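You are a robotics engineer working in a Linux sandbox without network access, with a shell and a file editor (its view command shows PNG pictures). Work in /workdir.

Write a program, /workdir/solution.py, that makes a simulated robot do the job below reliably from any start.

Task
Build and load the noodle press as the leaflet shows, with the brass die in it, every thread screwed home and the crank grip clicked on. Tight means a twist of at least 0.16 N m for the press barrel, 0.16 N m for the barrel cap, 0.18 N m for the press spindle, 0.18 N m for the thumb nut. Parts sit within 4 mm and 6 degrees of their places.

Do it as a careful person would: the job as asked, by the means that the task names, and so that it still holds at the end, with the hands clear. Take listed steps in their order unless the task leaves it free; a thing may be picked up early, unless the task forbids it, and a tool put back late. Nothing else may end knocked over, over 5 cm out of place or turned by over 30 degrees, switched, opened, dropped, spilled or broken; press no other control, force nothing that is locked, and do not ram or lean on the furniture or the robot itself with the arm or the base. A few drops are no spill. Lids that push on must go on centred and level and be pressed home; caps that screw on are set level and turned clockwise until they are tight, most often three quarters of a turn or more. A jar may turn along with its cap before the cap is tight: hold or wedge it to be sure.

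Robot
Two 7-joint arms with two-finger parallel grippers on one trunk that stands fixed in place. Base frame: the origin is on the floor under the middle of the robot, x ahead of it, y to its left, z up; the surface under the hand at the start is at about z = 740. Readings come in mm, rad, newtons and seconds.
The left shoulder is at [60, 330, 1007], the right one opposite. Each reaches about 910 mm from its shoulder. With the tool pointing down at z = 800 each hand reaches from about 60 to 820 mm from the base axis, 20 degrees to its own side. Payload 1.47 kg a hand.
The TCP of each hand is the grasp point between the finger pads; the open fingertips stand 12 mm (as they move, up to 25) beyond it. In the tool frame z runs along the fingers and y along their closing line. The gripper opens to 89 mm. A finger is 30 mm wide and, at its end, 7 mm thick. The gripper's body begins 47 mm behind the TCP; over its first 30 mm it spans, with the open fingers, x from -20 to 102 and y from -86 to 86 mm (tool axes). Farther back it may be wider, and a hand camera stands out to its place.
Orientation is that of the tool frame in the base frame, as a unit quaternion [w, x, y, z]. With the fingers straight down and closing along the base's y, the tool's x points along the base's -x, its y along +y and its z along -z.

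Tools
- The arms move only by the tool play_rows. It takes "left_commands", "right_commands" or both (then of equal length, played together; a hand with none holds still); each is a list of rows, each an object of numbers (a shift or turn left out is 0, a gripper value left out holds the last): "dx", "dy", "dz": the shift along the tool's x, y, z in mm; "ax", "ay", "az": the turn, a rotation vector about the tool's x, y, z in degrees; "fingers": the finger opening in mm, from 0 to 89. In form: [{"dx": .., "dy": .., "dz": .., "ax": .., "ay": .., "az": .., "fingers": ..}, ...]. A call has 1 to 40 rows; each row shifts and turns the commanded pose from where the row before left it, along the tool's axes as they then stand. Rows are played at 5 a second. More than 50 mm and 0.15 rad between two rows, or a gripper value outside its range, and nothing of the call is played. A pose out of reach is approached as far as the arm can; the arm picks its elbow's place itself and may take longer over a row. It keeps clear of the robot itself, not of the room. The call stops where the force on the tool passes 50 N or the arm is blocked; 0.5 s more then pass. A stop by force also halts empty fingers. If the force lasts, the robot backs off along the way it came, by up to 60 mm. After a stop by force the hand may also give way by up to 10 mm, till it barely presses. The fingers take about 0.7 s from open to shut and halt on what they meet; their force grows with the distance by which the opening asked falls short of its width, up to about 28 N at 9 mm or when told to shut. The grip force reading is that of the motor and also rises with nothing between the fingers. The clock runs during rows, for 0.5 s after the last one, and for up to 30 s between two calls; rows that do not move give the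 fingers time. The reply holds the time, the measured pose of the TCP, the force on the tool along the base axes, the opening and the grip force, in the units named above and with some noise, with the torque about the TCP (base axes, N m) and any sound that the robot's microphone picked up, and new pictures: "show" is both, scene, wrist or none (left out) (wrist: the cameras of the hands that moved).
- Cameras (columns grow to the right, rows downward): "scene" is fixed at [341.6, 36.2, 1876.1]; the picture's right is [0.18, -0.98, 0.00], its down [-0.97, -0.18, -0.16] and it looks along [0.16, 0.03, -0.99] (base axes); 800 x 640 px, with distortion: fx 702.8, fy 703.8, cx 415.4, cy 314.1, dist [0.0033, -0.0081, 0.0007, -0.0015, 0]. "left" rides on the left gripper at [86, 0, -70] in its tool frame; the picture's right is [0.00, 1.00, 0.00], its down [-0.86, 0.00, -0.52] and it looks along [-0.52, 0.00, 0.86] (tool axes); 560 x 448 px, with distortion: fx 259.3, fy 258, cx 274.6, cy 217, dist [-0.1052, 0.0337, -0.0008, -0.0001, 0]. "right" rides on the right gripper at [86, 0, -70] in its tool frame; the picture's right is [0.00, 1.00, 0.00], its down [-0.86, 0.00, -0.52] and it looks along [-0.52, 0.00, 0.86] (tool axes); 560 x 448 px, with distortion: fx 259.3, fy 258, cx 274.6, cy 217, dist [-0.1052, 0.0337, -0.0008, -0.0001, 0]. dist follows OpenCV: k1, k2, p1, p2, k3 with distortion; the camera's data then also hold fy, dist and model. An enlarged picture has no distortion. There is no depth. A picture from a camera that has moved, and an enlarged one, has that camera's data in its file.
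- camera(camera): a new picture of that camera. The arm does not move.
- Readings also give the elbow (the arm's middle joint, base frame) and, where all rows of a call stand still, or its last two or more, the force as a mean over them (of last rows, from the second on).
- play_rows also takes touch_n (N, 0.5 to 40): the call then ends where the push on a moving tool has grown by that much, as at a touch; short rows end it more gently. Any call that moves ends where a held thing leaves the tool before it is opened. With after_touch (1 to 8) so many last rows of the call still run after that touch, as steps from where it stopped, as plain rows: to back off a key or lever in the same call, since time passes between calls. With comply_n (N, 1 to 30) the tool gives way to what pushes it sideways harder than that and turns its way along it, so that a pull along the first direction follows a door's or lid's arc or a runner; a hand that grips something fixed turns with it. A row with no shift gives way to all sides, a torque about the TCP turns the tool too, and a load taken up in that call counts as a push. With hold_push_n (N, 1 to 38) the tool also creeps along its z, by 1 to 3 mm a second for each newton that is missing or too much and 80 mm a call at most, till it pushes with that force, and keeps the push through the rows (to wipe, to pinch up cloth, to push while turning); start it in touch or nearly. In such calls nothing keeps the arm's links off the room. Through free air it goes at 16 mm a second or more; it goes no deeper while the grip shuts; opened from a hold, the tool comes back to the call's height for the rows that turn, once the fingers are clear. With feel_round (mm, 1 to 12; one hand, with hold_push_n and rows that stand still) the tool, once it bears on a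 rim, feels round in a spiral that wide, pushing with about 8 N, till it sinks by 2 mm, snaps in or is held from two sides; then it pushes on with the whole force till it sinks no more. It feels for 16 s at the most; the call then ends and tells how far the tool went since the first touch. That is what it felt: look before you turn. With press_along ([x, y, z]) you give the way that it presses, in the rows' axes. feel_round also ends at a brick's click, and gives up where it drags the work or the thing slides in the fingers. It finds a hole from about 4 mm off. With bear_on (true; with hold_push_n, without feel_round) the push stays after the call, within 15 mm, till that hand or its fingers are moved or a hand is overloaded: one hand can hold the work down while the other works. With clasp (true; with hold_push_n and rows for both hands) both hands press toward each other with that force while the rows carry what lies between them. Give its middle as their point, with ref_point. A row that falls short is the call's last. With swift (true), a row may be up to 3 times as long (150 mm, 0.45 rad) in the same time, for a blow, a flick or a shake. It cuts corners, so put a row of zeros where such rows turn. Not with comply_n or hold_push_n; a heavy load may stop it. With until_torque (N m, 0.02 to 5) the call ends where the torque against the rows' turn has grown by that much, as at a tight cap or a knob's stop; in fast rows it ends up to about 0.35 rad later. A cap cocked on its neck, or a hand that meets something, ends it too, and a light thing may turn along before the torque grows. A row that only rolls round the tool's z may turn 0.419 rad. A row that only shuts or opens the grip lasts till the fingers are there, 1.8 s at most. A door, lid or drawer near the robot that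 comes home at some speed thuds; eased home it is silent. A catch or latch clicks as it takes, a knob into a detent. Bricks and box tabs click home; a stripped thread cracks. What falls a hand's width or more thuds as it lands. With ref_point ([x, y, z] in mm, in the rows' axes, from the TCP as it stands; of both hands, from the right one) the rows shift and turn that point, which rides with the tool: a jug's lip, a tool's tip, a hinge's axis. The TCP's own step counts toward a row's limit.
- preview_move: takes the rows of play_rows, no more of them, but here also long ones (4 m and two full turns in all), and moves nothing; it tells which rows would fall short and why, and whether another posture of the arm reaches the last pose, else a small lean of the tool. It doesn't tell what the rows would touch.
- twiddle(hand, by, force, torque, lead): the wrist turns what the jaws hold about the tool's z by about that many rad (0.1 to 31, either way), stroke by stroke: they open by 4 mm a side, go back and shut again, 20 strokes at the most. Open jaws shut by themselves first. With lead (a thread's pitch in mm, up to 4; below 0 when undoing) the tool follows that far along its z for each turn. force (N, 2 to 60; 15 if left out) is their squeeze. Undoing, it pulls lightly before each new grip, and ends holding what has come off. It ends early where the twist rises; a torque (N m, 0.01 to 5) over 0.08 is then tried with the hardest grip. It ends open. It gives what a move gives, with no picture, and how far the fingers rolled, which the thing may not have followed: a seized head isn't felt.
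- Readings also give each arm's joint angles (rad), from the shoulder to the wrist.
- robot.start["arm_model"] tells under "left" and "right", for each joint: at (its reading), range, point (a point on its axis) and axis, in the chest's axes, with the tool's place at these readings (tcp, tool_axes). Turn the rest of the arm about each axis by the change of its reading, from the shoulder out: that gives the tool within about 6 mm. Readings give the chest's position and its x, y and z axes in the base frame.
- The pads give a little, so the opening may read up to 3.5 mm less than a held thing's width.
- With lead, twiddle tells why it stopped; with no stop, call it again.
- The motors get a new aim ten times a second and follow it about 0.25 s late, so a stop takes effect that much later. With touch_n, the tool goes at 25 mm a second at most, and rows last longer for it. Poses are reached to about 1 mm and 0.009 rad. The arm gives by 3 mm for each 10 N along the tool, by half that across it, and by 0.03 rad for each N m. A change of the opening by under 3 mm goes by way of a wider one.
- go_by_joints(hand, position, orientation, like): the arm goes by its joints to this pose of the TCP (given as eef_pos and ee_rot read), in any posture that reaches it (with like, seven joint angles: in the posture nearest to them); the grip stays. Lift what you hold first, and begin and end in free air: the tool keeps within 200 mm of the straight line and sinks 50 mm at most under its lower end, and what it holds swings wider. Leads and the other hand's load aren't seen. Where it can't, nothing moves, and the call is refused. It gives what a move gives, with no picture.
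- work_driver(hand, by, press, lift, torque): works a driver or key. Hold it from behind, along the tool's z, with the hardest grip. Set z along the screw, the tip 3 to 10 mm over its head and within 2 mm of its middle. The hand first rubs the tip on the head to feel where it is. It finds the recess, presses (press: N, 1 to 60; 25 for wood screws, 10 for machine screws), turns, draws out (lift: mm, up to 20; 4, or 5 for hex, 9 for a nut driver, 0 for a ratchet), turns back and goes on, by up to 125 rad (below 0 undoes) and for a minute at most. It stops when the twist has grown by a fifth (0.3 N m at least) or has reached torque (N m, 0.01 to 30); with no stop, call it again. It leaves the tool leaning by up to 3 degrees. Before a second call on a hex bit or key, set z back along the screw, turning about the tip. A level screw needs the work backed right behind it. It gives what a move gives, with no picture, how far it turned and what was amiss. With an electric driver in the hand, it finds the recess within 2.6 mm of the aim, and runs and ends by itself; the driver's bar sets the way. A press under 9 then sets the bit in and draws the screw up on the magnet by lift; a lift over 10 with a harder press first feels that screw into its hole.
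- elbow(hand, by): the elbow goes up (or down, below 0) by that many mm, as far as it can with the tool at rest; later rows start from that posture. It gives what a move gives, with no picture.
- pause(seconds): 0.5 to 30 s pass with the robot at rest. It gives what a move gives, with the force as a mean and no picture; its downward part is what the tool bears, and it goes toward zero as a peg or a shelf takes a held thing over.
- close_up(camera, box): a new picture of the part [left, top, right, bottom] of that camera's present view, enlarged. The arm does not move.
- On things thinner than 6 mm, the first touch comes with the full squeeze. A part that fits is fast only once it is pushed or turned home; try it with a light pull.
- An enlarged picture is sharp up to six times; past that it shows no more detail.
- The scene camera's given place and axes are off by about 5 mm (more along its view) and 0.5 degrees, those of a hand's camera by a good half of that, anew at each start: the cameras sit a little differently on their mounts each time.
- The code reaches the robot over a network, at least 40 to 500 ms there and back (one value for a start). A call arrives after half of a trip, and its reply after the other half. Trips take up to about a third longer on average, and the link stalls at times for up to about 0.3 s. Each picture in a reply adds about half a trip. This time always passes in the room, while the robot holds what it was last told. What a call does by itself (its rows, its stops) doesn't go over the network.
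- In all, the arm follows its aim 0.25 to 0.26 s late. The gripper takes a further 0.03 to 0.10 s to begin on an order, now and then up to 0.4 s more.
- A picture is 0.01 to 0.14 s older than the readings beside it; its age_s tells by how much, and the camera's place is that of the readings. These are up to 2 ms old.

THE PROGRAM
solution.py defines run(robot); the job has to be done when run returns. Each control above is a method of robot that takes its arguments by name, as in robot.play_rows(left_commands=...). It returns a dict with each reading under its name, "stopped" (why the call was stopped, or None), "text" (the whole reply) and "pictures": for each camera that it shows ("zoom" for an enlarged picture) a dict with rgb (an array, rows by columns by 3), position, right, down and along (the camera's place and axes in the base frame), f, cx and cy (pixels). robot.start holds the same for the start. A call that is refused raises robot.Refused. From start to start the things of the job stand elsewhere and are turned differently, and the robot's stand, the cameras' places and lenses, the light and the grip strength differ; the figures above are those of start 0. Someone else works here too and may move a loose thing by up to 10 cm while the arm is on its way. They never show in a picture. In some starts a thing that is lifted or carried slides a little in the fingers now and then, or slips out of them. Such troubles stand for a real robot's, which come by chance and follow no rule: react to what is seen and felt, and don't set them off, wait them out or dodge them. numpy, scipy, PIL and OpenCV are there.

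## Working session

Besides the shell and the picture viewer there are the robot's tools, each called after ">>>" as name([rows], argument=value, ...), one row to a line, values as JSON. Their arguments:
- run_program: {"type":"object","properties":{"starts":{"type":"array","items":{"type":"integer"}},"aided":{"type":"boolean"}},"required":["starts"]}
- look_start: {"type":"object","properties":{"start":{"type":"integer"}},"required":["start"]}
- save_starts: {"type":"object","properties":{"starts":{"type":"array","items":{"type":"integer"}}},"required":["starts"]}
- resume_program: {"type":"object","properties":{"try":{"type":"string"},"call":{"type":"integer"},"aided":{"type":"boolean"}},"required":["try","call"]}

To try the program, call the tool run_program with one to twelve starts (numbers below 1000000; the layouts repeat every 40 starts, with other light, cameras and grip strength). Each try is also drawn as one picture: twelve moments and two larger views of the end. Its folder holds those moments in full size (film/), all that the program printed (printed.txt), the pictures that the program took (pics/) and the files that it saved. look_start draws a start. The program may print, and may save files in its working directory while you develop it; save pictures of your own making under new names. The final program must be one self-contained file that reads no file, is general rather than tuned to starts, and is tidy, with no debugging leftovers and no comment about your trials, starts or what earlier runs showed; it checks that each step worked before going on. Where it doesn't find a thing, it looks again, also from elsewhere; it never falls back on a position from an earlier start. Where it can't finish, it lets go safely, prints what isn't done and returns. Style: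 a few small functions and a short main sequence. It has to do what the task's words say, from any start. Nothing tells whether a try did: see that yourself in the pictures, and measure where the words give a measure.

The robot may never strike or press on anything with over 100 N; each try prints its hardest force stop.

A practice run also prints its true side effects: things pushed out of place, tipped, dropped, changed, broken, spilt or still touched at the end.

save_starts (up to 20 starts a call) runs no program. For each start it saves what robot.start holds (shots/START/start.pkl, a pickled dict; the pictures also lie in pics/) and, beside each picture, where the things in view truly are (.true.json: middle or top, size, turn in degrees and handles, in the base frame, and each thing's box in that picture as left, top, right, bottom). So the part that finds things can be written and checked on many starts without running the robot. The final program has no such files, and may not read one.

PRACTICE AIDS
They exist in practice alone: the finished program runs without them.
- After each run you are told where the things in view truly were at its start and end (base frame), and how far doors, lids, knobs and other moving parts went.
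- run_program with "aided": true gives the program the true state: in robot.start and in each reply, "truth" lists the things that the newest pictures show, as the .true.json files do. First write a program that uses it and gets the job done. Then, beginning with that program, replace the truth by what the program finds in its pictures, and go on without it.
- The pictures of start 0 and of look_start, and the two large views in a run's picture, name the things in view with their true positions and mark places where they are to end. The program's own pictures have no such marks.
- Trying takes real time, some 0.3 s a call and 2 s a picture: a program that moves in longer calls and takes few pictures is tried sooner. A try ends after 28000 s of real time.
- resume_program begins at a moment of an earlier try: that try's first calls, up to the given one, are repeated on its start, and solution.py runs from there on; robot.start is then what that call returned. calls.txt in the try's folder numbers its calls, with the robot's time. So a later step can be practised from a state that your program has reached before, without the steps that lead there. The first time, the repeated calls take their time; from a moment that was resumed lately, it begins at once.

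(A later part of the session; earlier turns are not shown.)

```bash
cd /workdir; cat src/a_head.py src/b_shapes.py src/c_vision.py
```

```text
"""Builds and loads the noodle press. Lengths are in mm, angles in degrees, forces in N."""
import copy
import functools
import heapq
import itertools
import re
from dataclasses import dataclass

import cv2
import numpy as np
from scipy.ndimage import gaussian_filter1d, map_coordinates, zoom
from scipy.optimize import least_squares
from scipy.spatial.transform import Rotation

TABLE, BOARD = 740.0, 760.0
UP = np.array([0.0, 0.0, 1.0])
NOTHING = np.empty((0, 3))


class Trouble(Exception):
    """A step did not work as it should."""


# ---------------------------------------------------------------- geometry

def frame(place=(0, 0, 0), yaw=0.0, pitch=0.0, roll=0.0):
    """The 4 x 4 pose with this place and these turns about z, y and x."""
    pose = np.eye(4)
    pose[:3, :3] = Rotation.from_euler("ZYX", [yaw, pitch, roll], degrees=True).as_matrix()
    pose[:3, 3] = place
    return pose


def twist(motion):
    """The pose for a small motion: three shifts, then a rotation vector."""
    pose = frame(motion[:3])
    pose[:3, :3] = Rotation.from_rotvec(motion[3:], degrees=True).as_matrix()
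    return pose


def turned(pose, point, **angles):
    """The pose turned about the base's axes through a point of its own."""
    place = apply(pose, point)
    return frame(place, **angles) @ frame(-place) @ pose


def apply(pose, points):
    return np.asarray(points, float) @ pose[:3, :3].T + pose[:3, 3]


def heading(vector):
    return np.degrees(np.arctan2(vector[1], vector[0]))


def slant(pose):
    """By how much a pose is tipped from upright."""
    return np.degrees(np.arccos(np.clip(pose[2, 2], -1, 1)))


def wrap(angle):
    return (angle + 180) % 360 - 180


def length(vectors):
    return np.linalg.norm(vectors, axis=-1)


# A shape is a list of convex pieces, each a colour and its corner points.

def ring(radius, z, x=0.0, y=0.0):
    turn = np.linspace(0, 2 * np.pi, 48, endpoint=False)
    return np.c_[x + radius * np.cos(turn), y + radius * np.sin(turn), np.full(48, z)]


def disc(colour, radius, z, x=0.0, y=0.0):
    return [(colour, ring(radius, z, x, y))]


def drum(colour, radius, low, high, top=None, bevel=0.0, x=0.0):
    side = np.vstack([ring(radius - bevel, low, x), ring(radius, low + bevel, x),
                      ring(radius, high - bevel, x), ring(radius - bevel, high, x)])
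    return (disc(colour, radius - bevel, low, x) + [(colour, side)]
            + disc(top or colour, radius - bevel, high, x))


def block(colour, xs, ys, zs):
    return [(colour, np.array(list(itertools.product(xs, ys, zs)), float))]


def moved(shape, pose):
    return [(colour, apply(pose, points)) for colour, points in shape]


def points_of(shape):
    return np.vstack([points for _, points in shape])


def middle(shape):
    points = points_of(shape)
    return (points.min(0) + points.max(0)) / 2


def resting(shape, pose, spot):
    """The pose shifted so that the shape has its middle over a spot and its lowest point at the spot's height."""
    lowest = apply(pose, points_of(shape))[:, 2].min()
    return frame(np.subtract(spot, (*apply(pose, middle(shape))[:2], lowest))) @ pose


# ---------------------------------------------------------------- the things

SHAPES = {
    "slotted die": drum("grey", 26, 0, 14, "slotted", 0.5),
    "coarse die": drum("black", 26, 0, 14, bevel=0.5),
    "fine die": drum("brass", 26, 0, 14, bevel=0.5),
    "catch bowl": [("blue", np.vstack([ring(32, 0), ring(47, 20), ring(52.5, 46)]))]
                  + disc("grey", 50.5, 46),
    "press barrel": drum("mirror", 34.5, 0, 17, "steel") + drum("mirror", 26.7, 17, 105, "steel")[1:]
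                    + disc("steel", 24.5, 105.1),
    "rice dough": drum("grey", 22.5, 0, 58, "plain", 3),
    "press piston": drum("red", 23.5, 0, 11, bevel=0.5) + drum("red", 8, 11, 31, bevel=0.5)[1:],
    "barrel cap": drum("mirror", 30.5, 0, 16.3, "grey", 0.5) + drum("grey", 12, 16.3, 28)[1:]
                  + disc("hole", 6.35, 28.1) + disc("mirror", 27, -0.1),
    "press spindle": drum("brass", 12.6, 61.5, 79.5) + drum("steel", 6, 0, 61.5)
                     + drum("steel", 5.2, 79.5, 88.5)[1:] + drum("steel", 3.9, 88.5, 106.5, bevel=0.7)[1:],
    "press crank": block("red", (10, 63), (-7, 7), (2, 10)) + drum("red", 11, 0, 12)
                   + disc("hole", 5.5, 12.1) + drum("red", 9, 0, 12, x=70)
                   + drum("steel", 4, 12, 39, bevel=1.2, x=70)[1:],
    "thumb nut": drum("brass", 14.7, 5, 15, bevel=0.3) + drum("brass", 7.5, 0, 5)[:2]
                 + disc("hole", 4.2, 15.1) + disc("hole", 4, -0.1),
    "crank grip": [("beech", np.vstack([ring(8.8, 0), ring(11.4, 14), ring(11.4, 30), ring(8, 42)]))]
                  + disc("beech", 8, 42) + disc("beech", 8.8, 0) + disc("hole", 4.5, -0.1),
    "saucer": drum("green", 46, 0, 14),
    "rack": block("wood", (-70, 70), (-25, 25), (0, 30)),
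    "stand": block("wood", (-68, 68), (-148, 148), (-20, 0))
             + [("grey", np.vstack([ring(36, 85), ring(12, 85, y=69), ring(12, 85, y=-69)]))]
             + disc("mirror", 30, 92) + disc("mirror", 7, 95, y=69) + disc("mirror", 7, 95, y=-69)
             + disc("mirror", 4, 45, 45, 36) + disc("mirror", 4, 45, 45, -36),
}
SCREWS = [disc("grey", 4.65, 1.4, x, y) for x in (-56, 56) for y in (-136, 136)]
IN_RACK = {"press spindle": frame((44.6, 0, 6)), "crank grip": frame((-40.5, 0, 30))}
BOWL, BARREL, DOUGH, PISTON = "catch bowl", "press barrel", "rice dough", "press piston"
CAP, SPINDLE, CRANK, NUT, GRIP = "barrel cap", "press spindle", "press crank", "thumb nut", "crank grip"
REVERSIBLE = ("slotted die", "coarse die", "fine die", DOUGH)     # alike at both ends
WALLS = block("wall", (-700, 700), (740, 1100), (0, 900))       # beside the table, in the stand's frame
PIN = frame((70, 0, 12))        # the grip's place on the crank
# Where a part that lies on its side is held: the width there and the place, if that isn't its middle.
WAISTS = {PISTON: (47, (0, 0, 5.5)), CAP: (61.5, (0, 0, 8)), SPINDLE: (26, (0, 0, 70)), CRANK: (8, (70, 0, 30)),
          NUT: (29, (0, 0, 10))}


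def waist(name):
    return np.array(WAISTS[name][1], float) if name in WAISTS else middle(SHAPES[name])


def flipped(name, pose):
    """The pose with the part turned end over end about its waist."""
    return pose @ frame(2 * waist(name)[2] * UP, roll=180)


@dataclass(frozen=True)
class Step:
    """How a part goes in. `rim`, `rest` and `seat` are heights of its foot over the stand's board."""
    width: float                # between the fingers
    bite: float                 # the fingertips' height over its foot
    rim: float                  # where it reaches the mouth of its place
    rest: float                 # where it is let go
    seat: float                 # where it is home
    aside: float = 0.0          # its place along the board
    lead: float = 0.0           # its thread's pitch
    torque: float = 0.0


STEPS = {
    "slotted die": Step(52, 4.5, 0, -4.5, -5, aside=115),
    "coarse die": Step(52, 4.5, 0, -4.5, -5, aside=-115),
    "catch bowl": Step(7, 22, 5, 0, 0),
    "fine die": Step(52, 4.5, 92, 87, 85),
    "press barrel": Step(53.5, 75, 99, 90, 85, lead=3, torque=0.35),
    "rice dough": Step(44.5, 42, 190, 152, 99),
    "press piston": Step(16, 19, 190, 174, 157),
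    "barrel cap": Step(61.5, 4, 190, 183, 178, lead=3, torque=0.35),
    "press spindle": Step(26, 63, 206, 200, 188, lead=4, torque=0.32),
    "press crank": Step(22, 2.5, 295, 268, 268),
    "thumb nut": Step(29, 3.5, 295, 288, 280, lead=1.25, torque=0.3),
    "crank grip": Step(22.5, 20, 307, 280, 280),
}


# ---------------------------------------------------------------- seeing

def first(items):
    return items[0]


def best_of(matches, count):
    return sorted(matches, key=first, reverse=True)[:count]


def round_brush(radius):
    return cv2.getStructuringElement(cv2.MORPH_ELLIPSE, (2 * radius + 1,) * 2)


def sort_colours(rgb, table):
    """Masks by colour name, and the brightness; both are judged against the table's colour."""
    red, light, blue = np.moveaxis(np.log((np.maximum(rgb, 0) + 4) / table), -1, 0)
    red, blue = red - light, blue - light
    black = (light < -1.05) & (red < 0.4)
    grey = (red > -0.03) & (red < 0.28) & (red + blue > 0.12) & ~black
    brass = (blue < -0.5) & (red > 0.1) & (red < 0.3 - 0.12 * blue) & ~black
    scarlet = red > 0.7 - 0.15 * blue
    masks = dict(
        table=(abs(red) < 0.08) & (blue > -0.6) & (blue < 0.12) & ~grey & ~black,
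        wood=(red > 0.35) & (blue < -0.2) & ~brass & ~scarlet,
        beech=(red > 0.25) & (red < 0.58) & (blue < -0.15) & (light > -0.45) & ~brass,
        blue=(blue > 0.2) & (red < 0.05), green=(red < -0.25) & (blue < 0),
        grey=grey, black=black | grey & (light < -0.62), steel=grey | black, brass=brass, red=scarlet)
    return masks, np.float32(np.nan_to_num(light))


def grain(image):
    """At each edge of an image, a unit vector with twice the edge's angle; elsewhere about zero."""
    across, down = (cv2.Sobel(np.float32(image), -1, *order, scale=1 / 8) for order in ((1, 0), (0, 1)))
    slope = np.nan_to_num(np.atleast_3d(across + 1j * down))
    vector = (slope ** 2).sum(-1) / ((abs(slope) ** 2).sum(-1) + 0.04 ** 2)
    return np.dstack([vector.real, vector.imag])


class View:
    """A picture with its camera's pose, which `mount` corrects; the shape `screen` hides a part of it."""

    def __init__(self, picture, mount=np.eye(4), screen=(), table=None):
        self.picture, self.screen = picture, screen
        self.given = frame(picture["position"])
        self.given[:3, :3] = np.transpose([picture[k] for k in ("right", "down", "along")])
        self.pose = self.given @ mount
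        self.table = self.table_colour() if table is None else table

    def pixels(self, points):
        lens = self.picture
        local = apply(np.linalg.inv(self.pose), points)
        depth = np.maximum(local[..., 2], 0.5 * length(local[..., :2]) + 1e-6)
        x, y = local[..., 0] / depth, local[..., 1] / depth
        k1, k2, p1, p2, k3 = lens.get("dist", np.zeros(5))
        r2 = x * x + y * y
        scale = 1 + r2 * (k1 + r2 * (k2 + r2 * k3))
        u = x * scale + 2 * p1 * x * y + p2 * (r2 + 2 * x * x)
        v = y * scale + 2 * p2 * x * y + p1 * (r2 + 2 * y * y)
        return np.stack([lens["f"] * u + lens["cx"], lens.get("fy", lens["f"]) * v + lens["cy"]], -1)

    def colours(self, points):
        """The colours at those of the points that are in the picture."""
        rgb, spots = self.picture["rgb"], np.int32(self.pixels(points))[:, ::-1]
        return rgb[tuple(spots[((spots >= 0) & (spots < rgb.shape[:2])).all(1)].T)] + 4.0

    def table_colour(self):
        """The colour of the green table top, as this camera renders it."""
        rgb = self.colours(np.mgrid[260:730:6, -520:520:6, TABLE:TABLE + 1].reshape(3, -1).T)
        greenest = rgb[np.argsort((rgb[:, 0] + 20) / rgb[:, 1])]
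        return np.median(greenest[len(rgb) // 10:len(rgb) // 2], 0)

    def paint(self, shape, project=None, size=None):
        """A picture of the shape's piece numbers; -1 is the background."""
        canvas = np.full(size or self.picture["rgb"].shape[:2], -1, np.int16)
        distance = [length(points.mean(0) - self.pose[:3, 3]) for _, points in shape]
        for i in np.argsort(distance)[::-1]:
            corners = np.clip((project or self.pixels)(shape[i][1]), -3000, 3000)
            cv2.fillConvexPoly(canvas, cv2.convexHull(np.int32(corners * 16)), int(i), shift=4)
        return canvas

    def cover(self, shape):
        return cv2.dilate(np.uint8(self.paint(shape) >= 0), round_brush(int(self.picture["f"] / 100))) > 0

    def covered(self):
        return self.cover(self.screen)

    def edges(self, shape):
        """Points on the pieces' visible outlines, their normals, and the colours inside and outside."""
        pieces, found = self.paint(shape), []
        for i, (_, corners) in enumerate(shape):
            hull = cv2.convexHull(np.float32(self.pixels(corners)), returnPoints=False)[:, 0]
            loop = corners[np.append(hull, hull[0])]
            run = np.append(0, np.cumsum(length(np.diff(self.pixels(loop), axis=0))))
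            steps = np.linspace(0, run[-1], max(12, int(run[-1] / 4)), endpoint=False)
            points = np.transpose([np.interp(steps, run, axis) for axis in loop.T])
            spots = self.pixels(points)
            normals = (np.roll(spots, -1, 0) - np.roll(spots, 1, 0))[:, ::-1] * (1, -1)
            normals /= length(normals)[:, None] + 1e-9
            inside, outside = (map_coordinates(pieces, (spots + by * normals).T[::-1], order=0, cval=-1)
                               for by in (-1.5, 2.5))
            shown = (inside == i) & ~map_coordinates(self.covered, spots.T[::-1], order=0)
            found.append([values[shown] for values in (points, normals, inside, outside)])
        points, normals, inside, outside = map(np.concatenate, zip(*found))
        names = np.array([colour for colour, _ in shape] + [""])
        return points, normals, names[inside], names[outside]

    def evidence(self, points, normals, inside, outside, offsets):
        """How clear an edge of the right colours lies at these offsets in pixels along each normal."""
        where = np.float32(self.pixels(points)[:, None] + offsets[:, None] * normals[:, None])
        smooth = cv2.GaussianBlur(np.float32(self.picture["rgb"]), (0, 0), 0.7)
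        lines = cv2.remap(smooth, where, None, cv2.INTER_CUBIC, borderMode=cv2.BORDER_REPLICATE)
        slope = length(gaussian_filter1d(lines, 1.5, axis=1, order=1))
        peaks = (slope > np.roll(slope, 1, 1)) & (slope >= np.roll(slope, -1, 1))
        peaks = peaks * slope ** 2 / (slope ** 2 + 2.0 ** 2)
        for colour, mask in sort_colours(lines, self.table)[0].items():
            inner, outer = (inside == colour)[:, None], (outside == colour)[:, None]
            agrees = (np.roll(mask, 5, 1) == inner) & (np.roll(mask, -5, 1) == outer)
            peaks = np.where((inner | outer) & ~agrees, 0.4 * peaks, peaks)
        return peaks


def refine(views, shape, pose, spans, pivot=None):
    """Fits the shape's outlines to the edges in the views: (share of them found, pose).

    `spans` tells how far it may shift along and turn about the axes of the frame `pivot`."""
    pivot = frame(pose[:3, 3]) if pivot is None else pivot
    free = np.diag(np.array(spans, float))[np.flatnonzero(spans)]
    count = min(41, int(5000 ** (1 / len(free))) | 1)
    trials = np.array(list(itertools.product(np.linspace(-1, 1, count), repeat=len(free))))
    scale = np.mean([view.picture["f"] / length(apply(pose, middle(shape)) - view.pose[:3, 3]) for view in views])

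    def motion(amounts):
        return pivot @ twist(amounts @ free) @ np.linalg.inv(pivot)

    def slopes_in(view, points, normals, *_):
        shifts = [view.pixels(apply(motion(0.1 * unit), points)) - view.pixels(points) for unit in np.eye(len(free))]
        return 10 * (shifts * normals).sum(-1).T

    for coarse in (True, True, False):
        outlines = [(view, view.edges(moved(shape, pose))) for view in views]
        outlines = [(view, outline) for view, outline in outlines if len(outline[0]) >= 10]
        if not outlines:
            return 0.0, pose
        slopes = np.vstack([slopes_in(view, *outline) for view, outline in outlines])
        reach = int(abs(slopes).sum(1).max() + scale + 5)
        offsets = np.arange(-2 * reach, 2 * reach + 1) / 2
        edges = np.vstack([view.evidence(*outline, offsets) for view, outline in outlines])
        amounts = np.zeros(len(free))
        if coarse:
            blurred = gaussian_filter1d(edges, max(2, 0.8 * scale, 2 * abs(slopes).max() / count), axis=1)
            cells = np.int32(2 * (trials @ slopes.T + reach) + 0.5)
            amounts = trials[blurred[np.arange(len(slopes)), cells].sum(1).argmax()]
        for width in np.maximum(0.8, scale * np.repeat([0.6, 0.4], 5)):
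            pull = edges * np.exp(-0.5 * ((offsets - (slopes @ amounts)[:, None]) / width) ** 2)
            weights, aims = pull.max(1), pull @ offsets / (pull.sum(1) + 1e-9)
            stiffness = (slopes.T * weights) @ slopes + 10 * width ** 2 * np.eye(len(free))
            amounts = np.linalg.solve(stiffness, (slopes.T * weights) @ aims)
        pose = motion(amounts) @ pose
    return weights.mean(), pose


class Plan:
    """A view, less what `hidden` covers, redrawn as a map of the plane at a level and sorted into colours."""
    AREA, CELL = np.array([[180, -690], [1080, 690]]), 1.5

    def __init__(self, view, hidden=(), level=TABLE):
        self.view, self.level = view, level
        cells = np.meshgrid(*[np.arange(*span, self.CELL) for span in self.AREA.T])
        where = np.float32(view.pixels(np.dstack([*cells, np.full_like(cells[0], level)])))
        rgb = np.where(view.cover([*view.screen, *hidden])[..., None], np.nan, np.float32(view.picture["rgb"]))
        rgb = cv2.remap(rgb, where, None, cv2.INTER_LINEAR, borderValue=(np.nan,) * 3)
        masks, light = sort_colours(rgb, view.table)
        layers = {name: np.uint8(mask) for name, mask in masks.items()}
        small, white = round_brush(2), masks["grey"] & (light > 0)
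        inside = cv2.erode(cv2.morphologyEx(layers["grey"], cv2.MORPH_CLOSE, small), small)
        marked = cv2.dilate((cv2.morphologyEx(light, cv2.MORPH_BLACKHAT, small) > 0.16) & inside, round_brush(6))
        self.layers = layers | dict(
            slotted=marked & (white | inside), plain=white & (1 - marked), grain=grain(np.log(rgb + 25)),
            mirror=np.float32(0.6 * masks["table"] + masks["steel"]),
            ground=np.uint8(masks["table"] | masks["wood"] & ~masks["beech"] | masks["green"]),
            hole=np.uint8(light < cv2.GaussianBlur(light, (0, 0), 6) - 0.15))

    def cells(self, points):
        """Where these points appear in the map."""
        eye = self.view.pose[:3, 3]
        rays = points - eye
        places = eye[:2] + rays[..., :2] * (eye[2] - self.level) / np.maximum(-rays[..., 2:], 20)
        return (places - self.AREA[0]) / self.CELL

    def scores(self, shape, margin):
        """How well the shape's colours and outlines match, up to 1, at each shift by up to `margin` cells."""
        outline = self.cells(points_of(shape))
        low = outline.min(0).astype(int) - 6
        size = outline.max(0).astype(int) + 7 - low
        if size.max() > 400:
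            return np.zeros((2 * margin + 1,) * 2)
        pieces = self.view.paint(shape, lambda points: self.cells(points) - low, tuple(size[::-1]))
        body = np.uint8(pieces >= 0)
        border = cv2.dilate(body, round_brush(5)) - cv2.dilate(body, round_brush(1))
        masks = {}
        for i in np.unique(pieces)[1:]:
            masks[shape[i][0]] = masks.get(shape[i][0], False) | (pieces == i)

        def share(layer, mask):
            window = cv2.warpAffine(self.layers[layer], np.c_[np.eye(2), margin - low], tuple(size + 2 * margin))
            return cv2.matchTemplate(window, mask.astype(window.dtype), cv2.TM_CCORR) / float((mask ** 2).sum())

        colours = np.average([share(*pair) for pair in masks.items()], 0, [mask.sum() ** 0.5 for mask in masks.values()])
        colours *= 0.3 + 0.7 * share("table" if "wood" in masks else "ground", border)
        return np.sqrt(np.maximum(colours, 0) * np.maximum(share("grain", grain(pieces)), 0))

    def slide(self, shape, pose, reach):
        """Slides the shape by up to `reach` to where it matches best: (score, pose)."""
        eye = self.view.pose[2, 3]
        gain = (eye - self.level) / max(eye - apply(pose, middle(shape))[2], 20) / self.CELL
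        margin = int(reach * gain)
        _, best, _, cell = cv2.minMaxLoc(self.scores(moved(shape, pose), margin))
        return best, frame((*(np.array(cell) - margin) / gain, 0)) @ pose

    def search(self, shape, rests, tile=90):
        """The best matches of a shape on the table; `rests` are its possible poses at x = y = 0."""
        window, centre = (int(1.5 * tile / self.CELL),) * 2, middle(shape)
        main = next(colour for colour, _ in shape if colour != "mirror")
        likely = np.minimum(cv2.blur(np.float32(self.layers[main]), window) / 0.006,
                            cv2.blur(np.float32(self.layers["ground"]), window) / 0.25)
        found = []
        for spot in itertools.product(*[np.arange(low + tile / 2, high, tile) for low, high in self.AREA.T]):
            poses = [frame((*spot, 0)) @ rest for rest in rests]
            if map_coordinates(likely, self.cells(apply(poses[0], centre))[::-1, None], order=0)[0] > 1:
                found += best_of([self.slide(shape, pose, 0.6 * tile) for pose in poses], 1)
        for turn in (8, 3) if len(rests) > 1 else (0,):
            found = [max((self.slide(shape, turned(pose, centre, yaw=by), 12) for by in {-turn, 0, turn}), key=first)
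                     for _, pose in best_of(found, 8)]
        return found

    def blocked(self, known):
        """The cells where something large, other than the known shape, hides the table."""
        table = self.layers["table"] | (self.view.paint(known, self.cells, self.layers["table"].shape) >= 0)
        other = 1 - cv2.morphologyEx(table, cv2.MORPH_OPEN, round_brush(6))
        large = cv2.morphologyEx(other, cv2.MORPH_OPEN, np.ones((53, 53), np.uint8))
        for _ in range(30):
            large = cv2.dilate(large, None) & other
        return large


def triangulate(plans, shape, pose, reach):
    """Shifts the shape by up to `reach` each way to where it matches all plans best: (score, pose)."""
    shifts = reach * np.mgrid[-1:1:21j, -1:1:21j, -1:1:21j].reshape(3, -1).T
    place, total = apply(pose, middle(shape)), 0
    for plan in plans:
        moves = plan.cells(place + shifts) - plan.cells(place)
        margin = int(abs(moves).max()) + 1
        total += map_coordinates(plan.scores(moved(shape, pose), margin), (moves + margin).T[::-1], order=1)
    return total.max() / len(plans), frame(shifts[total.argmax()]) @ pose


def locate(views, name, starts):
    """Finds a part's place and attitude in views from several sides, from rough poses: (quality, pose)."""
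    shape, centre = SHAPES[name], middle(SHAPES[name])
    plans = [Plan(view, level=apply(starts[0], centre)[2]) for view in views]
    found = [triangulate(plans, shape, pose, 30) for pose in starts]
    for step, count in ((20, 5), (20, 5), (10, 4), (10, 4), (5, 3), (5, 3)):
        turns = [{}] + [{axis: by} for axis in ("yaw", "pitch", "roll") for by in (-step, step)]
        found = [max((triangulate(plans, shape, turned(pose, centre, **turn), 10) for turn in turns), key=first)
                 for _, pose in best_of(found, count)]
    found += [triangulate(plans, shape, flipped(name, pose), 3) for _, pose in best_of(found, 2)]
    fits = [(0.0, 0.0, starts[0])]
    for score, pose in found:
        quality, pose = refine(views, shape, pose, (2, 2, 2, 4, 4, 4), frame(apply(pose, centre)))
        outline = sum(len(view.edges(moved(shape, pose))[0]) for view in views)
        height = apply(pose, points_of(shape))[:, 2].min() - TABLE
        if height > -4:
            fits.append((score * quality * outline * (1 if height < 2.5 else 0.6), np.sqrt(score * quality), pose))
    return max(fits, key=first)[1:]
```

```bash
cd /workdir; cat src/d_arm.py src/e_plan.py
```

```text
# ---------------------------------------------------------------- the arms
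# A stance is the vector (x, y, z, yaw, tilt, lean) of a tool. With all angles 0 its fingers point
# down and its camera lies toward +x; tilt turns it about the closing line and lifts the camera.

def tools(stances):
    """The tool poses of one or many stances."""
    flat = np.reshape(stances, (-1, 6))
    poses = np.tile(np.eye(4), (len(flat), 1, 1))
    poses[:, :3, :3] = Rotation.from_euler("ZYX", flat[:, 3:] * (1, -1, 1) + (0, 0, 180), degrees=True).as_matrix()
    poses[:, :3, 3] = flat[:, :3]
    return poses.reshape(*np.shape(stances)[:-1], 4, 4)


def stance_of(tool):
    yaw, pitch, roll = Rotation.from_matrix(tool[:3, :3]).as_euler("ZYX", degrees=True)
    return np.append(tool[:3, 3], (yaw, -pitch, wrap(roll - 180)))


def holding(point, place, angles):
    """The stance with these angles that brings a point of the tool to a place."""
    return np.append(place - apply(tools((0, 0, 0, *angles)), point), angles)


def raised(stance, height):
    return stance + (0, 0, height, 0, 0, 0)


def between(start, goal, step, turn=7.0):
    """Evenly spaced stances from just after `start` up to `goal`."""
    way = goal - start
    count = int(max(length(way[:3]) / step, length(way[3:]) / turn)) + 1
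    return np.linspace(start, goal, count + 1)[1:]


def row(start, goal, share=1.0):
    """The row that leads from one tool pose to another, or that share of it."""
    step = np.linalg.inv(start) @ goal
    amounts = np.append(step[:3, 3], Rotation.from_matrix(step[:3, :3]).as_rotvec(degrees=True))
    return dict(zip(("dx", "dy", "dz", "ax", "ay", "az"), (share * amounts).tolist()))


def fingertip(opening):
    """How far the fingertips stand beyond the TCP."""
    return np.sqrt(55 ** 2 - (opening / 2 - 9) ** 2) - 29.7


def hand_shape(opening):
    """Blocks that enclose the hand, in the tool's frame."""
    tip, inner = fingertip(opening), opening / 2
    shape = (block("hand", (-29, 29), (-54, 54), (-44, -75)) + block("hand", (-40, 40), (-54, 54), (-75, -150))
             + block("hand", (-64, -35), (-22, 22), (-77, -125)) + block("hand", (40, 114), (-22, 22), (-64, -140))
             + block("hand", (-48, 48), (-48, 48), (-150, -290)))
    for side in (-1, 1):
        shape += block("hand", (-15, 15), (side * inner, side * (inner + 7)), (tip, tip - 14))
        shape += block("hand", (-15, 15), (side * inner, side * (inner + 13)), (tip - 14, tip - 40))
        links = [(inner, tip - 40), (0, -50), (inner + 16, tip - 38), (min(inner + 60, 95), tip - 78)]
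        shape += [("hand", np.array([(x, side * y, z) for x in (-18, 18) for y, z in links]))]
    return shape


@functools.cache
def hand_points(opening):
    """Points that cover the hand's surface."""
    found = []
    for _, corners in hand_shape(opening):
        box = corners.reshape(2, 2, 2, 3)
        counts = [int(length(np.diff(box, axis=i)).max() / gap) + 2 for i, gap in enumerate((11, 11, 22))]
        grid = zoom(box, (*np.divide(counts, 2), 1), order=1)
        skin = np.ones(counts, bool)
        skin[1:-1, 1:-1, 1:-1] = False
        found.append(grid[skin])
    return np.vstack(found)


class Arm:
    def __init__(self, robot, side):
        start = robot.start
        self.robot, self.side, self.sign = robot, side, 1 if side == "left" else -1
        self.shoulder = np.add(start["chest position"], start["arm_model"][side]["point"][0])
        self.parking = np.array([180, 470 * self.sign, 1150, 120 * self.sign, 0, 0], float)
        self.mount = np.eye(4)      # the correction of its camera's pose
        self.stand = None           # the stand's pose as this arm measures it
        self.load = None            # its hold on a part
        self.note(start, anew=True)
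        self.whole = View(start["pictures"][side])
        self.camera = np.linalg.inv(self.tool) @ self.whole.given

    def note(self, reply, anew=False):
        """Takes in the readings; `anew` if the commanded pose has become the measured one."""
        self.opening, self.elbow = reply[self.side + "_opening"], reply[self.side + "_elbow"]
        self.joints, self.squeeze = np.degrees(reply[self.side + "_joint angles"]), reply[self.side + "_grasp_force"]
        self.tool = frame(reply[self.side + "_eef_pos"])
        self.tool[:3, :3] = Rotation.from_quat(np.roll(reply[self.side + "_ee_rot"], -1)).as_matrix()
        if anew:
            self.stance = stance_of(self.tool)
            wrist = self.bearing(self.stance) + self.sign * self.joints[6]
            self.stance[3] = wrist + wrap(self.stance[3] - wrist)

    def bearing(self, places):
        return heading((places[..., :3] - self.shoulder).T)

    def unwound(self, stance):
        """The same stance with its yaw in the wrist's range."""
        bearing = self.bearing(stance)
        return np.array([*stance[:3], bearing + wrap(stance[3] - bearing), *stance[4:]])

    def wrists(self, stances):
        """The two centres of the wrist: on the tool's axis, and at the end of the forearm."""
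        poses = tools(stances)
        along = poses[:, :3, 2]
        outer = poses[:, :3, 3] - 247 * along
        across = np.cross(along, np.cross(outer - self.shoulder, along))
        return outer, outer - 76 * across / length(across)[:, None]

    def strain(self, stances):
        """How near these stances come to the arm's limits, or to the other arm; over 1 is out of reach."""
        poses, (outer, inner) = tools(stances), self.wrists(stances)
        span = length(inner - self.shoulder)
        roll = np.arccos(np.clip(((outer - inner) * poses[:, :3, 0]).sum(1) / 76, -1, 1))
        wound = np.maximum(np.degrees(roll), abs(stances[:, 3] - self.bearing(stances)))
        column = np.maximum(stances[:, :3] - self.shoulder, (-np.inf, -np.inf, 0))
        bend = length(np.cross(outer - self.shoulder, poses[:, :3, 2])) / length(outer - self.shoulder)
        apart = length((np.vstack([stances[:, :3], outer]) - self.shoulder * (1, -1, 1))[:, :2])
        return max(span.max() / 641, 230 / span.min(), 210 / length(column).min(), 250 / apart.min(),
                   wound.max() / 150, 0.4 / bend.min())

    def body(self, stances, opening, load=NOTHING):
        """Points on the hand, its load and the forearm's underside, at all these stances."""
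        poses = tools(stances)
        hand = np.vstack([hand_points(round(opening)), load]) @ poses[:, :3, :3].mT + poses[:, None, :3, 3]
        outer, inner = self.wrists(stances)
        span = length(inner - self.shoulder)[:, None]
        ahead = (inner - self.shoulder) / span
        aside = np.cross(UP, ahead) / length(ahead[:, :2])[:, None]
        foot = (span ** 2 + 297 ** 2 - 351 ** 2) / (2 * span)
        elbow = self.shoulder + foot * ahead + np.sqrt(np.maximum(297 ** 2 - foot ** 2, 0)) * np.cross(ahead, aside)
        spine = np.vstack([np.linspace(elbow, inner, 16), np.linspace(inner, outer, 4)]) - 60 * UP
        forearm = spine + np.linspace(-80, 80, 9)[:, None, None, None] * aside
        return np.vstack([hand.reshape(-1, 3), forearm.reshape(-1, 3)])

    def play(self, rows, **options):
        """Plays rows; tells whether a touch that was asked for ended them."""
        reply = self.robot.play_rows(**{self.side + "_commands": rows}, **options)
        self.note(reply)
        why = "out of reach" if "out of reach" in reply["text"] else reply["stopped"]
        if why or "hold_push_n" in options:
            self.note(self.robot.play_rows(**{self.side + "_commands": [{}]}), anew=True)
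        if self.load and self.opening < self.load.width - 5:
            hold, self.load = self.load, None
            for _ in range(3):      # the robot halts the next calls too, until the fingers are open
                self.note(self.robot.play_rows(**{self.side + "_commands": [{"fingers": hold.width + 5}]}), anew=True)
            raise Trouble(f"the {hold.name} slipped out of the fingers")
        if why and (not options or "reach" in why or "left the tool" in why):
            raise Trouble(f"the {self.side} arm was stopped: {why}")
        return bool(why)

    def move(self, *goals, step=40.0, **options):
        """Goes through the stances in straight legs; tells whether a touch ended it."""
        path = [self.stance]
        for goal in goals:
            path += [*between(path[-1], goal, step), goal]
        poses = tools(np.array(path))
        rows = [row(a, b) for a, b in zip(poses, poses[1:])]
        for start in range(0, len(rows), 40):
            if self.play(rows[start:start + 40], **options):
                return True
        self.stance = path[-1]
        return False

    def is_parked(self):
        return length(self.stance - self.parking) < 10

    def unfold(self, bearing):
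        """Takes up the posture, elbow up, from which the arm reaches out toward a bearing."""
        tool = tools((*apply(frame(self.shoulder, bearing), (240, 0, 143)), bearing, 0, 0))
        turn = np.roll(Rotation.from_matrix(tool[:3, :3]).as_quat(), 1)
        posture = [float(-self.sign * np.radians(bearing)), -0.7, 0, 2.1, 0, 1.6, 0]
        self.note(self.robot.go_by_joints(hand=self.side, position=tool[:3, 3].tolist(), orientation=turn.tolist(),
                                          like=posture), anew=True)

    def lift_elbow(self):
        """Brings the elbow back up if it has swivelled aside, which in time would wind the arm up."""
        if abs(self.joints[2]) > 26 and abs(self.joints[1]) > 14:
            self.note(self.robot.elbow(hand=self.side, by=150))

    def rise(self, height):
        """Goes straight up to a height, as far as the arm reaches."""
        way = between(self.stance, raised(self.stance, max(height - self.stance[2], 0)), 20)
        self.move([self.stance, *(stance for stance in way if self.strain(stance[None]) < 1)][-1], step=15)

    def settle(self, goal, point=(0, 0, 0), tolerance=0.4, step=10.0):
        """Goes to a stance nearby and corrects until this point of the tool is in its place."""
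        self.move(goal, step=step)
        for _ in range(6):
            miss = apply(tools(goal), point) - apply(self.tool, point)
            if length(miss * (1, 1, 0.5)) < tolerance:
                break
            self.play([row(self.tool, tools(goal), 0.7), {}])

    def fingers(self, opening):
        self.play([{"fingers": float(min(opening, 89))}])

    def view(self, around=None, screen=()):
        """A new picture of the hand's camera: whole, or enlarged about some points."""
        if around is None:
            picture = self.robot.camera(camera=self.side)["pictures"][self.side]
        else:
            self.whole.pose = self.tool @ self.camera @ self.mount
            spots, limit = self.whole.pixels(around), np.array(self.whole.picture["rgb"].shape[1::-1])
            size = limit * np.clip((np.ptp(spots, axis=0) / limit).max() + 0.1, 0.2, 1)
            corner = np.clip((spots.min(0) + spots.max(0) - size) / 2, 0, limit - size)
            box = [int(value) for value in (*corner, *(corner + size))]
            picture = self.robot.close_up(camera=self.side, box=box)["pictures"]["zoom"]
        shape = hand_shape(self.opening)
        return View(picture, self.mount, [*moved(shape[:1] + shape[5:], self.tool), *screen], self.whole.table)

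    def shape(self):
        """Pieces that enclose the whole arm."""
        joints = [self.shoulder, self.elbow, apply(self.tool, (0, 0, -250))]
        rings = [ring(90, z, x, y) for x, y, z in joints]
        return moved(hand_shape(self.opening), self.tool) + [("arm", np.vstack(rings[i:i + 2])) for i in (0, 1)]


# ---------------------------------------------------------------- finding room

TRAVEL_GAP = 16                 # the room kept on the way
GAPS = (12, 8, 5, 2)            # the room that is tried for beside the hand at work
SLACK = 12                      # by how much the fingers are opened wider than a part


class Relief:
    """A height map of a shape and of `walls`, which are heights in the cells of a Plan."""
    CORNER, SIZE, CELL = np.array([0, -900]), (900, 620), 2.0

    def __init__(self, shape, walls, target=()):
        onto = np.c_[np.eye(2) * Plan.CELL, Plan.AREA[0] - self.CORNER] / self.CELL
        heights = np.maximum(self.drawn(shape), cv2.warpAffine(walls, onto, self.SIZE[::-1], flags=cv2.INTER_NEAREST))
        own = cv2.erode(self.drawn(target), None)
        self.maps = {gap: np.maximum(cv2.dilate(heights, round_brush(round(gap / self.CELL))), own) for gap in GAPS}
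        brush = round_brush(round(TRAVEL_GAP / self.CELL))
        self.maps[TRAVEL_GAP] = cv2.dilate(heights, brush) + TRAVEL_GAP

    @classmethod
    def drawn(cls, shape):
        heights = np.full(cls.SIZE, TABLE, np.float32)
        for _, points in sorted(shape, key=lambda piece: piece[1][:, 2].max()):
            hull = cv2.convexHull(np.int32(np.round((points[:, :2] - cls.CORNER) / cls.CELL)))
            cv2.fillConvexPoly(heights, hull, float(points[:, 2].max()))
        return heights

    @classmethod
    def read(cls, heights, points):
        columns, rows = np.int32((points[:, :2] - cls.CORNER) / cls.CELL + 0.5).T
        return heights[np.clip(rows, 0, cls.SIZE[0] - 1), np.clip(columns, 0, cls.SIZE[1] - 1)]

    def clear(self, points, gap=TRAVEL_GAP):
        return bool((points[:, 2] > self.read(self.maps[gap], points)).all())


@dataclass
class Approach:
    """A stance at work, the stance above it from which the arm may travel, and how poor they are."""
    cost: float
    arm: Arm
    stance: np.ndarray
    hover: np.ndarray


def cost(option):
    return option.cost


def approach(arm, relief, stance, openings, least, load=NOTHING):
    """Rates going straight down to a stance, from at least `least` above it; None if it can't be done."""
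    stance = arm.unwound(stance)
    if abs(stance[4]) > 66 or abs(stance[5]) > 35 or arm.strain(np.array([stance, raised(stance, least)])) > 1:
        return None
    if not relief.clear(arm.body(stance[None], min(openings)), GAPS[-1]):
        return None
    hovers = (raised(stance, least + extra) for extra in (0, 20, 40, 70, 100, 140, 190))
    hover = next((h for h in hovers if relief.clear(arm.body(h[None], max(openings), load))), None)
    if hover is None or arm.strain(hover[None]) > 1:
        return None
    points = arm.body(between(hover, stance, 25), max(openings))
    gap = next((gap for gap in GAPS if relief.clear(points, gap)), None)
    if gap is None:
        return None
    return Approach(60 / gap + 0.4 * abs(stance[4]) + 1.5 * abs(stance[5]) + 0.03 * (hover[2] - stance[2])
                    + 0.03 * abs(stance[3] - arm.bearing(stance)) + 40 * max(0, arm.strain(hover[None]) - 0.9),
                    arm, stance, hover)


def route(arm, relief, goal, opening, load=NOTHING, start=None):
    """The shortest chain of straight legs to the goal that is free and in reach; None if there is none."""
    start = arm.stance if start is None else start
    stops = [start, goal]
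    for end, height, inward in itertools.product((start, goal), (0, 50, 120, 200, 300), (0, 0.25)):
        stop = raised(end, height)
        stop[:2] += inward * (arm.shoulder[:2] - end[:2])
        stops.append(stop)
    for bearing, distance, z in itertools.product((-40, -10, 25), (380, 500), (950, 1120)):
        place = apply(frame(arm.shoulder, bearing * arm.sign), (distance, 0, 0))
        stops.append(np.array([*place[:2], z, *(start[3:] + goal[3:]) / 2]))

    def effort(a, b):
        return max(length((stops[a] - stops[b])[:3]), 4 * length((stops[a] - stops[b])[3:])) + 60 * (a != b)

    def free(a, b):
        way = between(stops[a], stops[b], 22)
        if a == 0 and not length((stops[b] - start)[[0, 1, 3, 4, 5]]):
            way = way[-1:]      # straight up is always a way out
        return arm.strain(way) <= max(1, arm.strain(start[None])) and all(
            relief.clear(arm.body(part, opening, load)) for part in np.array_split(way, len(way) // 8 + 1))

    queue, reached = [(0.0, 0.0, [0])], set()
    while queue:
        _, spent, path = heapq.heappop(queue)
        if path[-1] in reached or len(path) > 1 and not free(*path[-2:]):
            continue
        if path[-1] == 1:
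            return [stops[i] for i in path[1:]]
        reached.add(path[-1])
        for i in set(range(len(stops))) - reached:
            total = spent + effort(path[-1], i)
            heapq.heappush(queue, (total + effort(i, 1), total, path + [i]))
    return None
```

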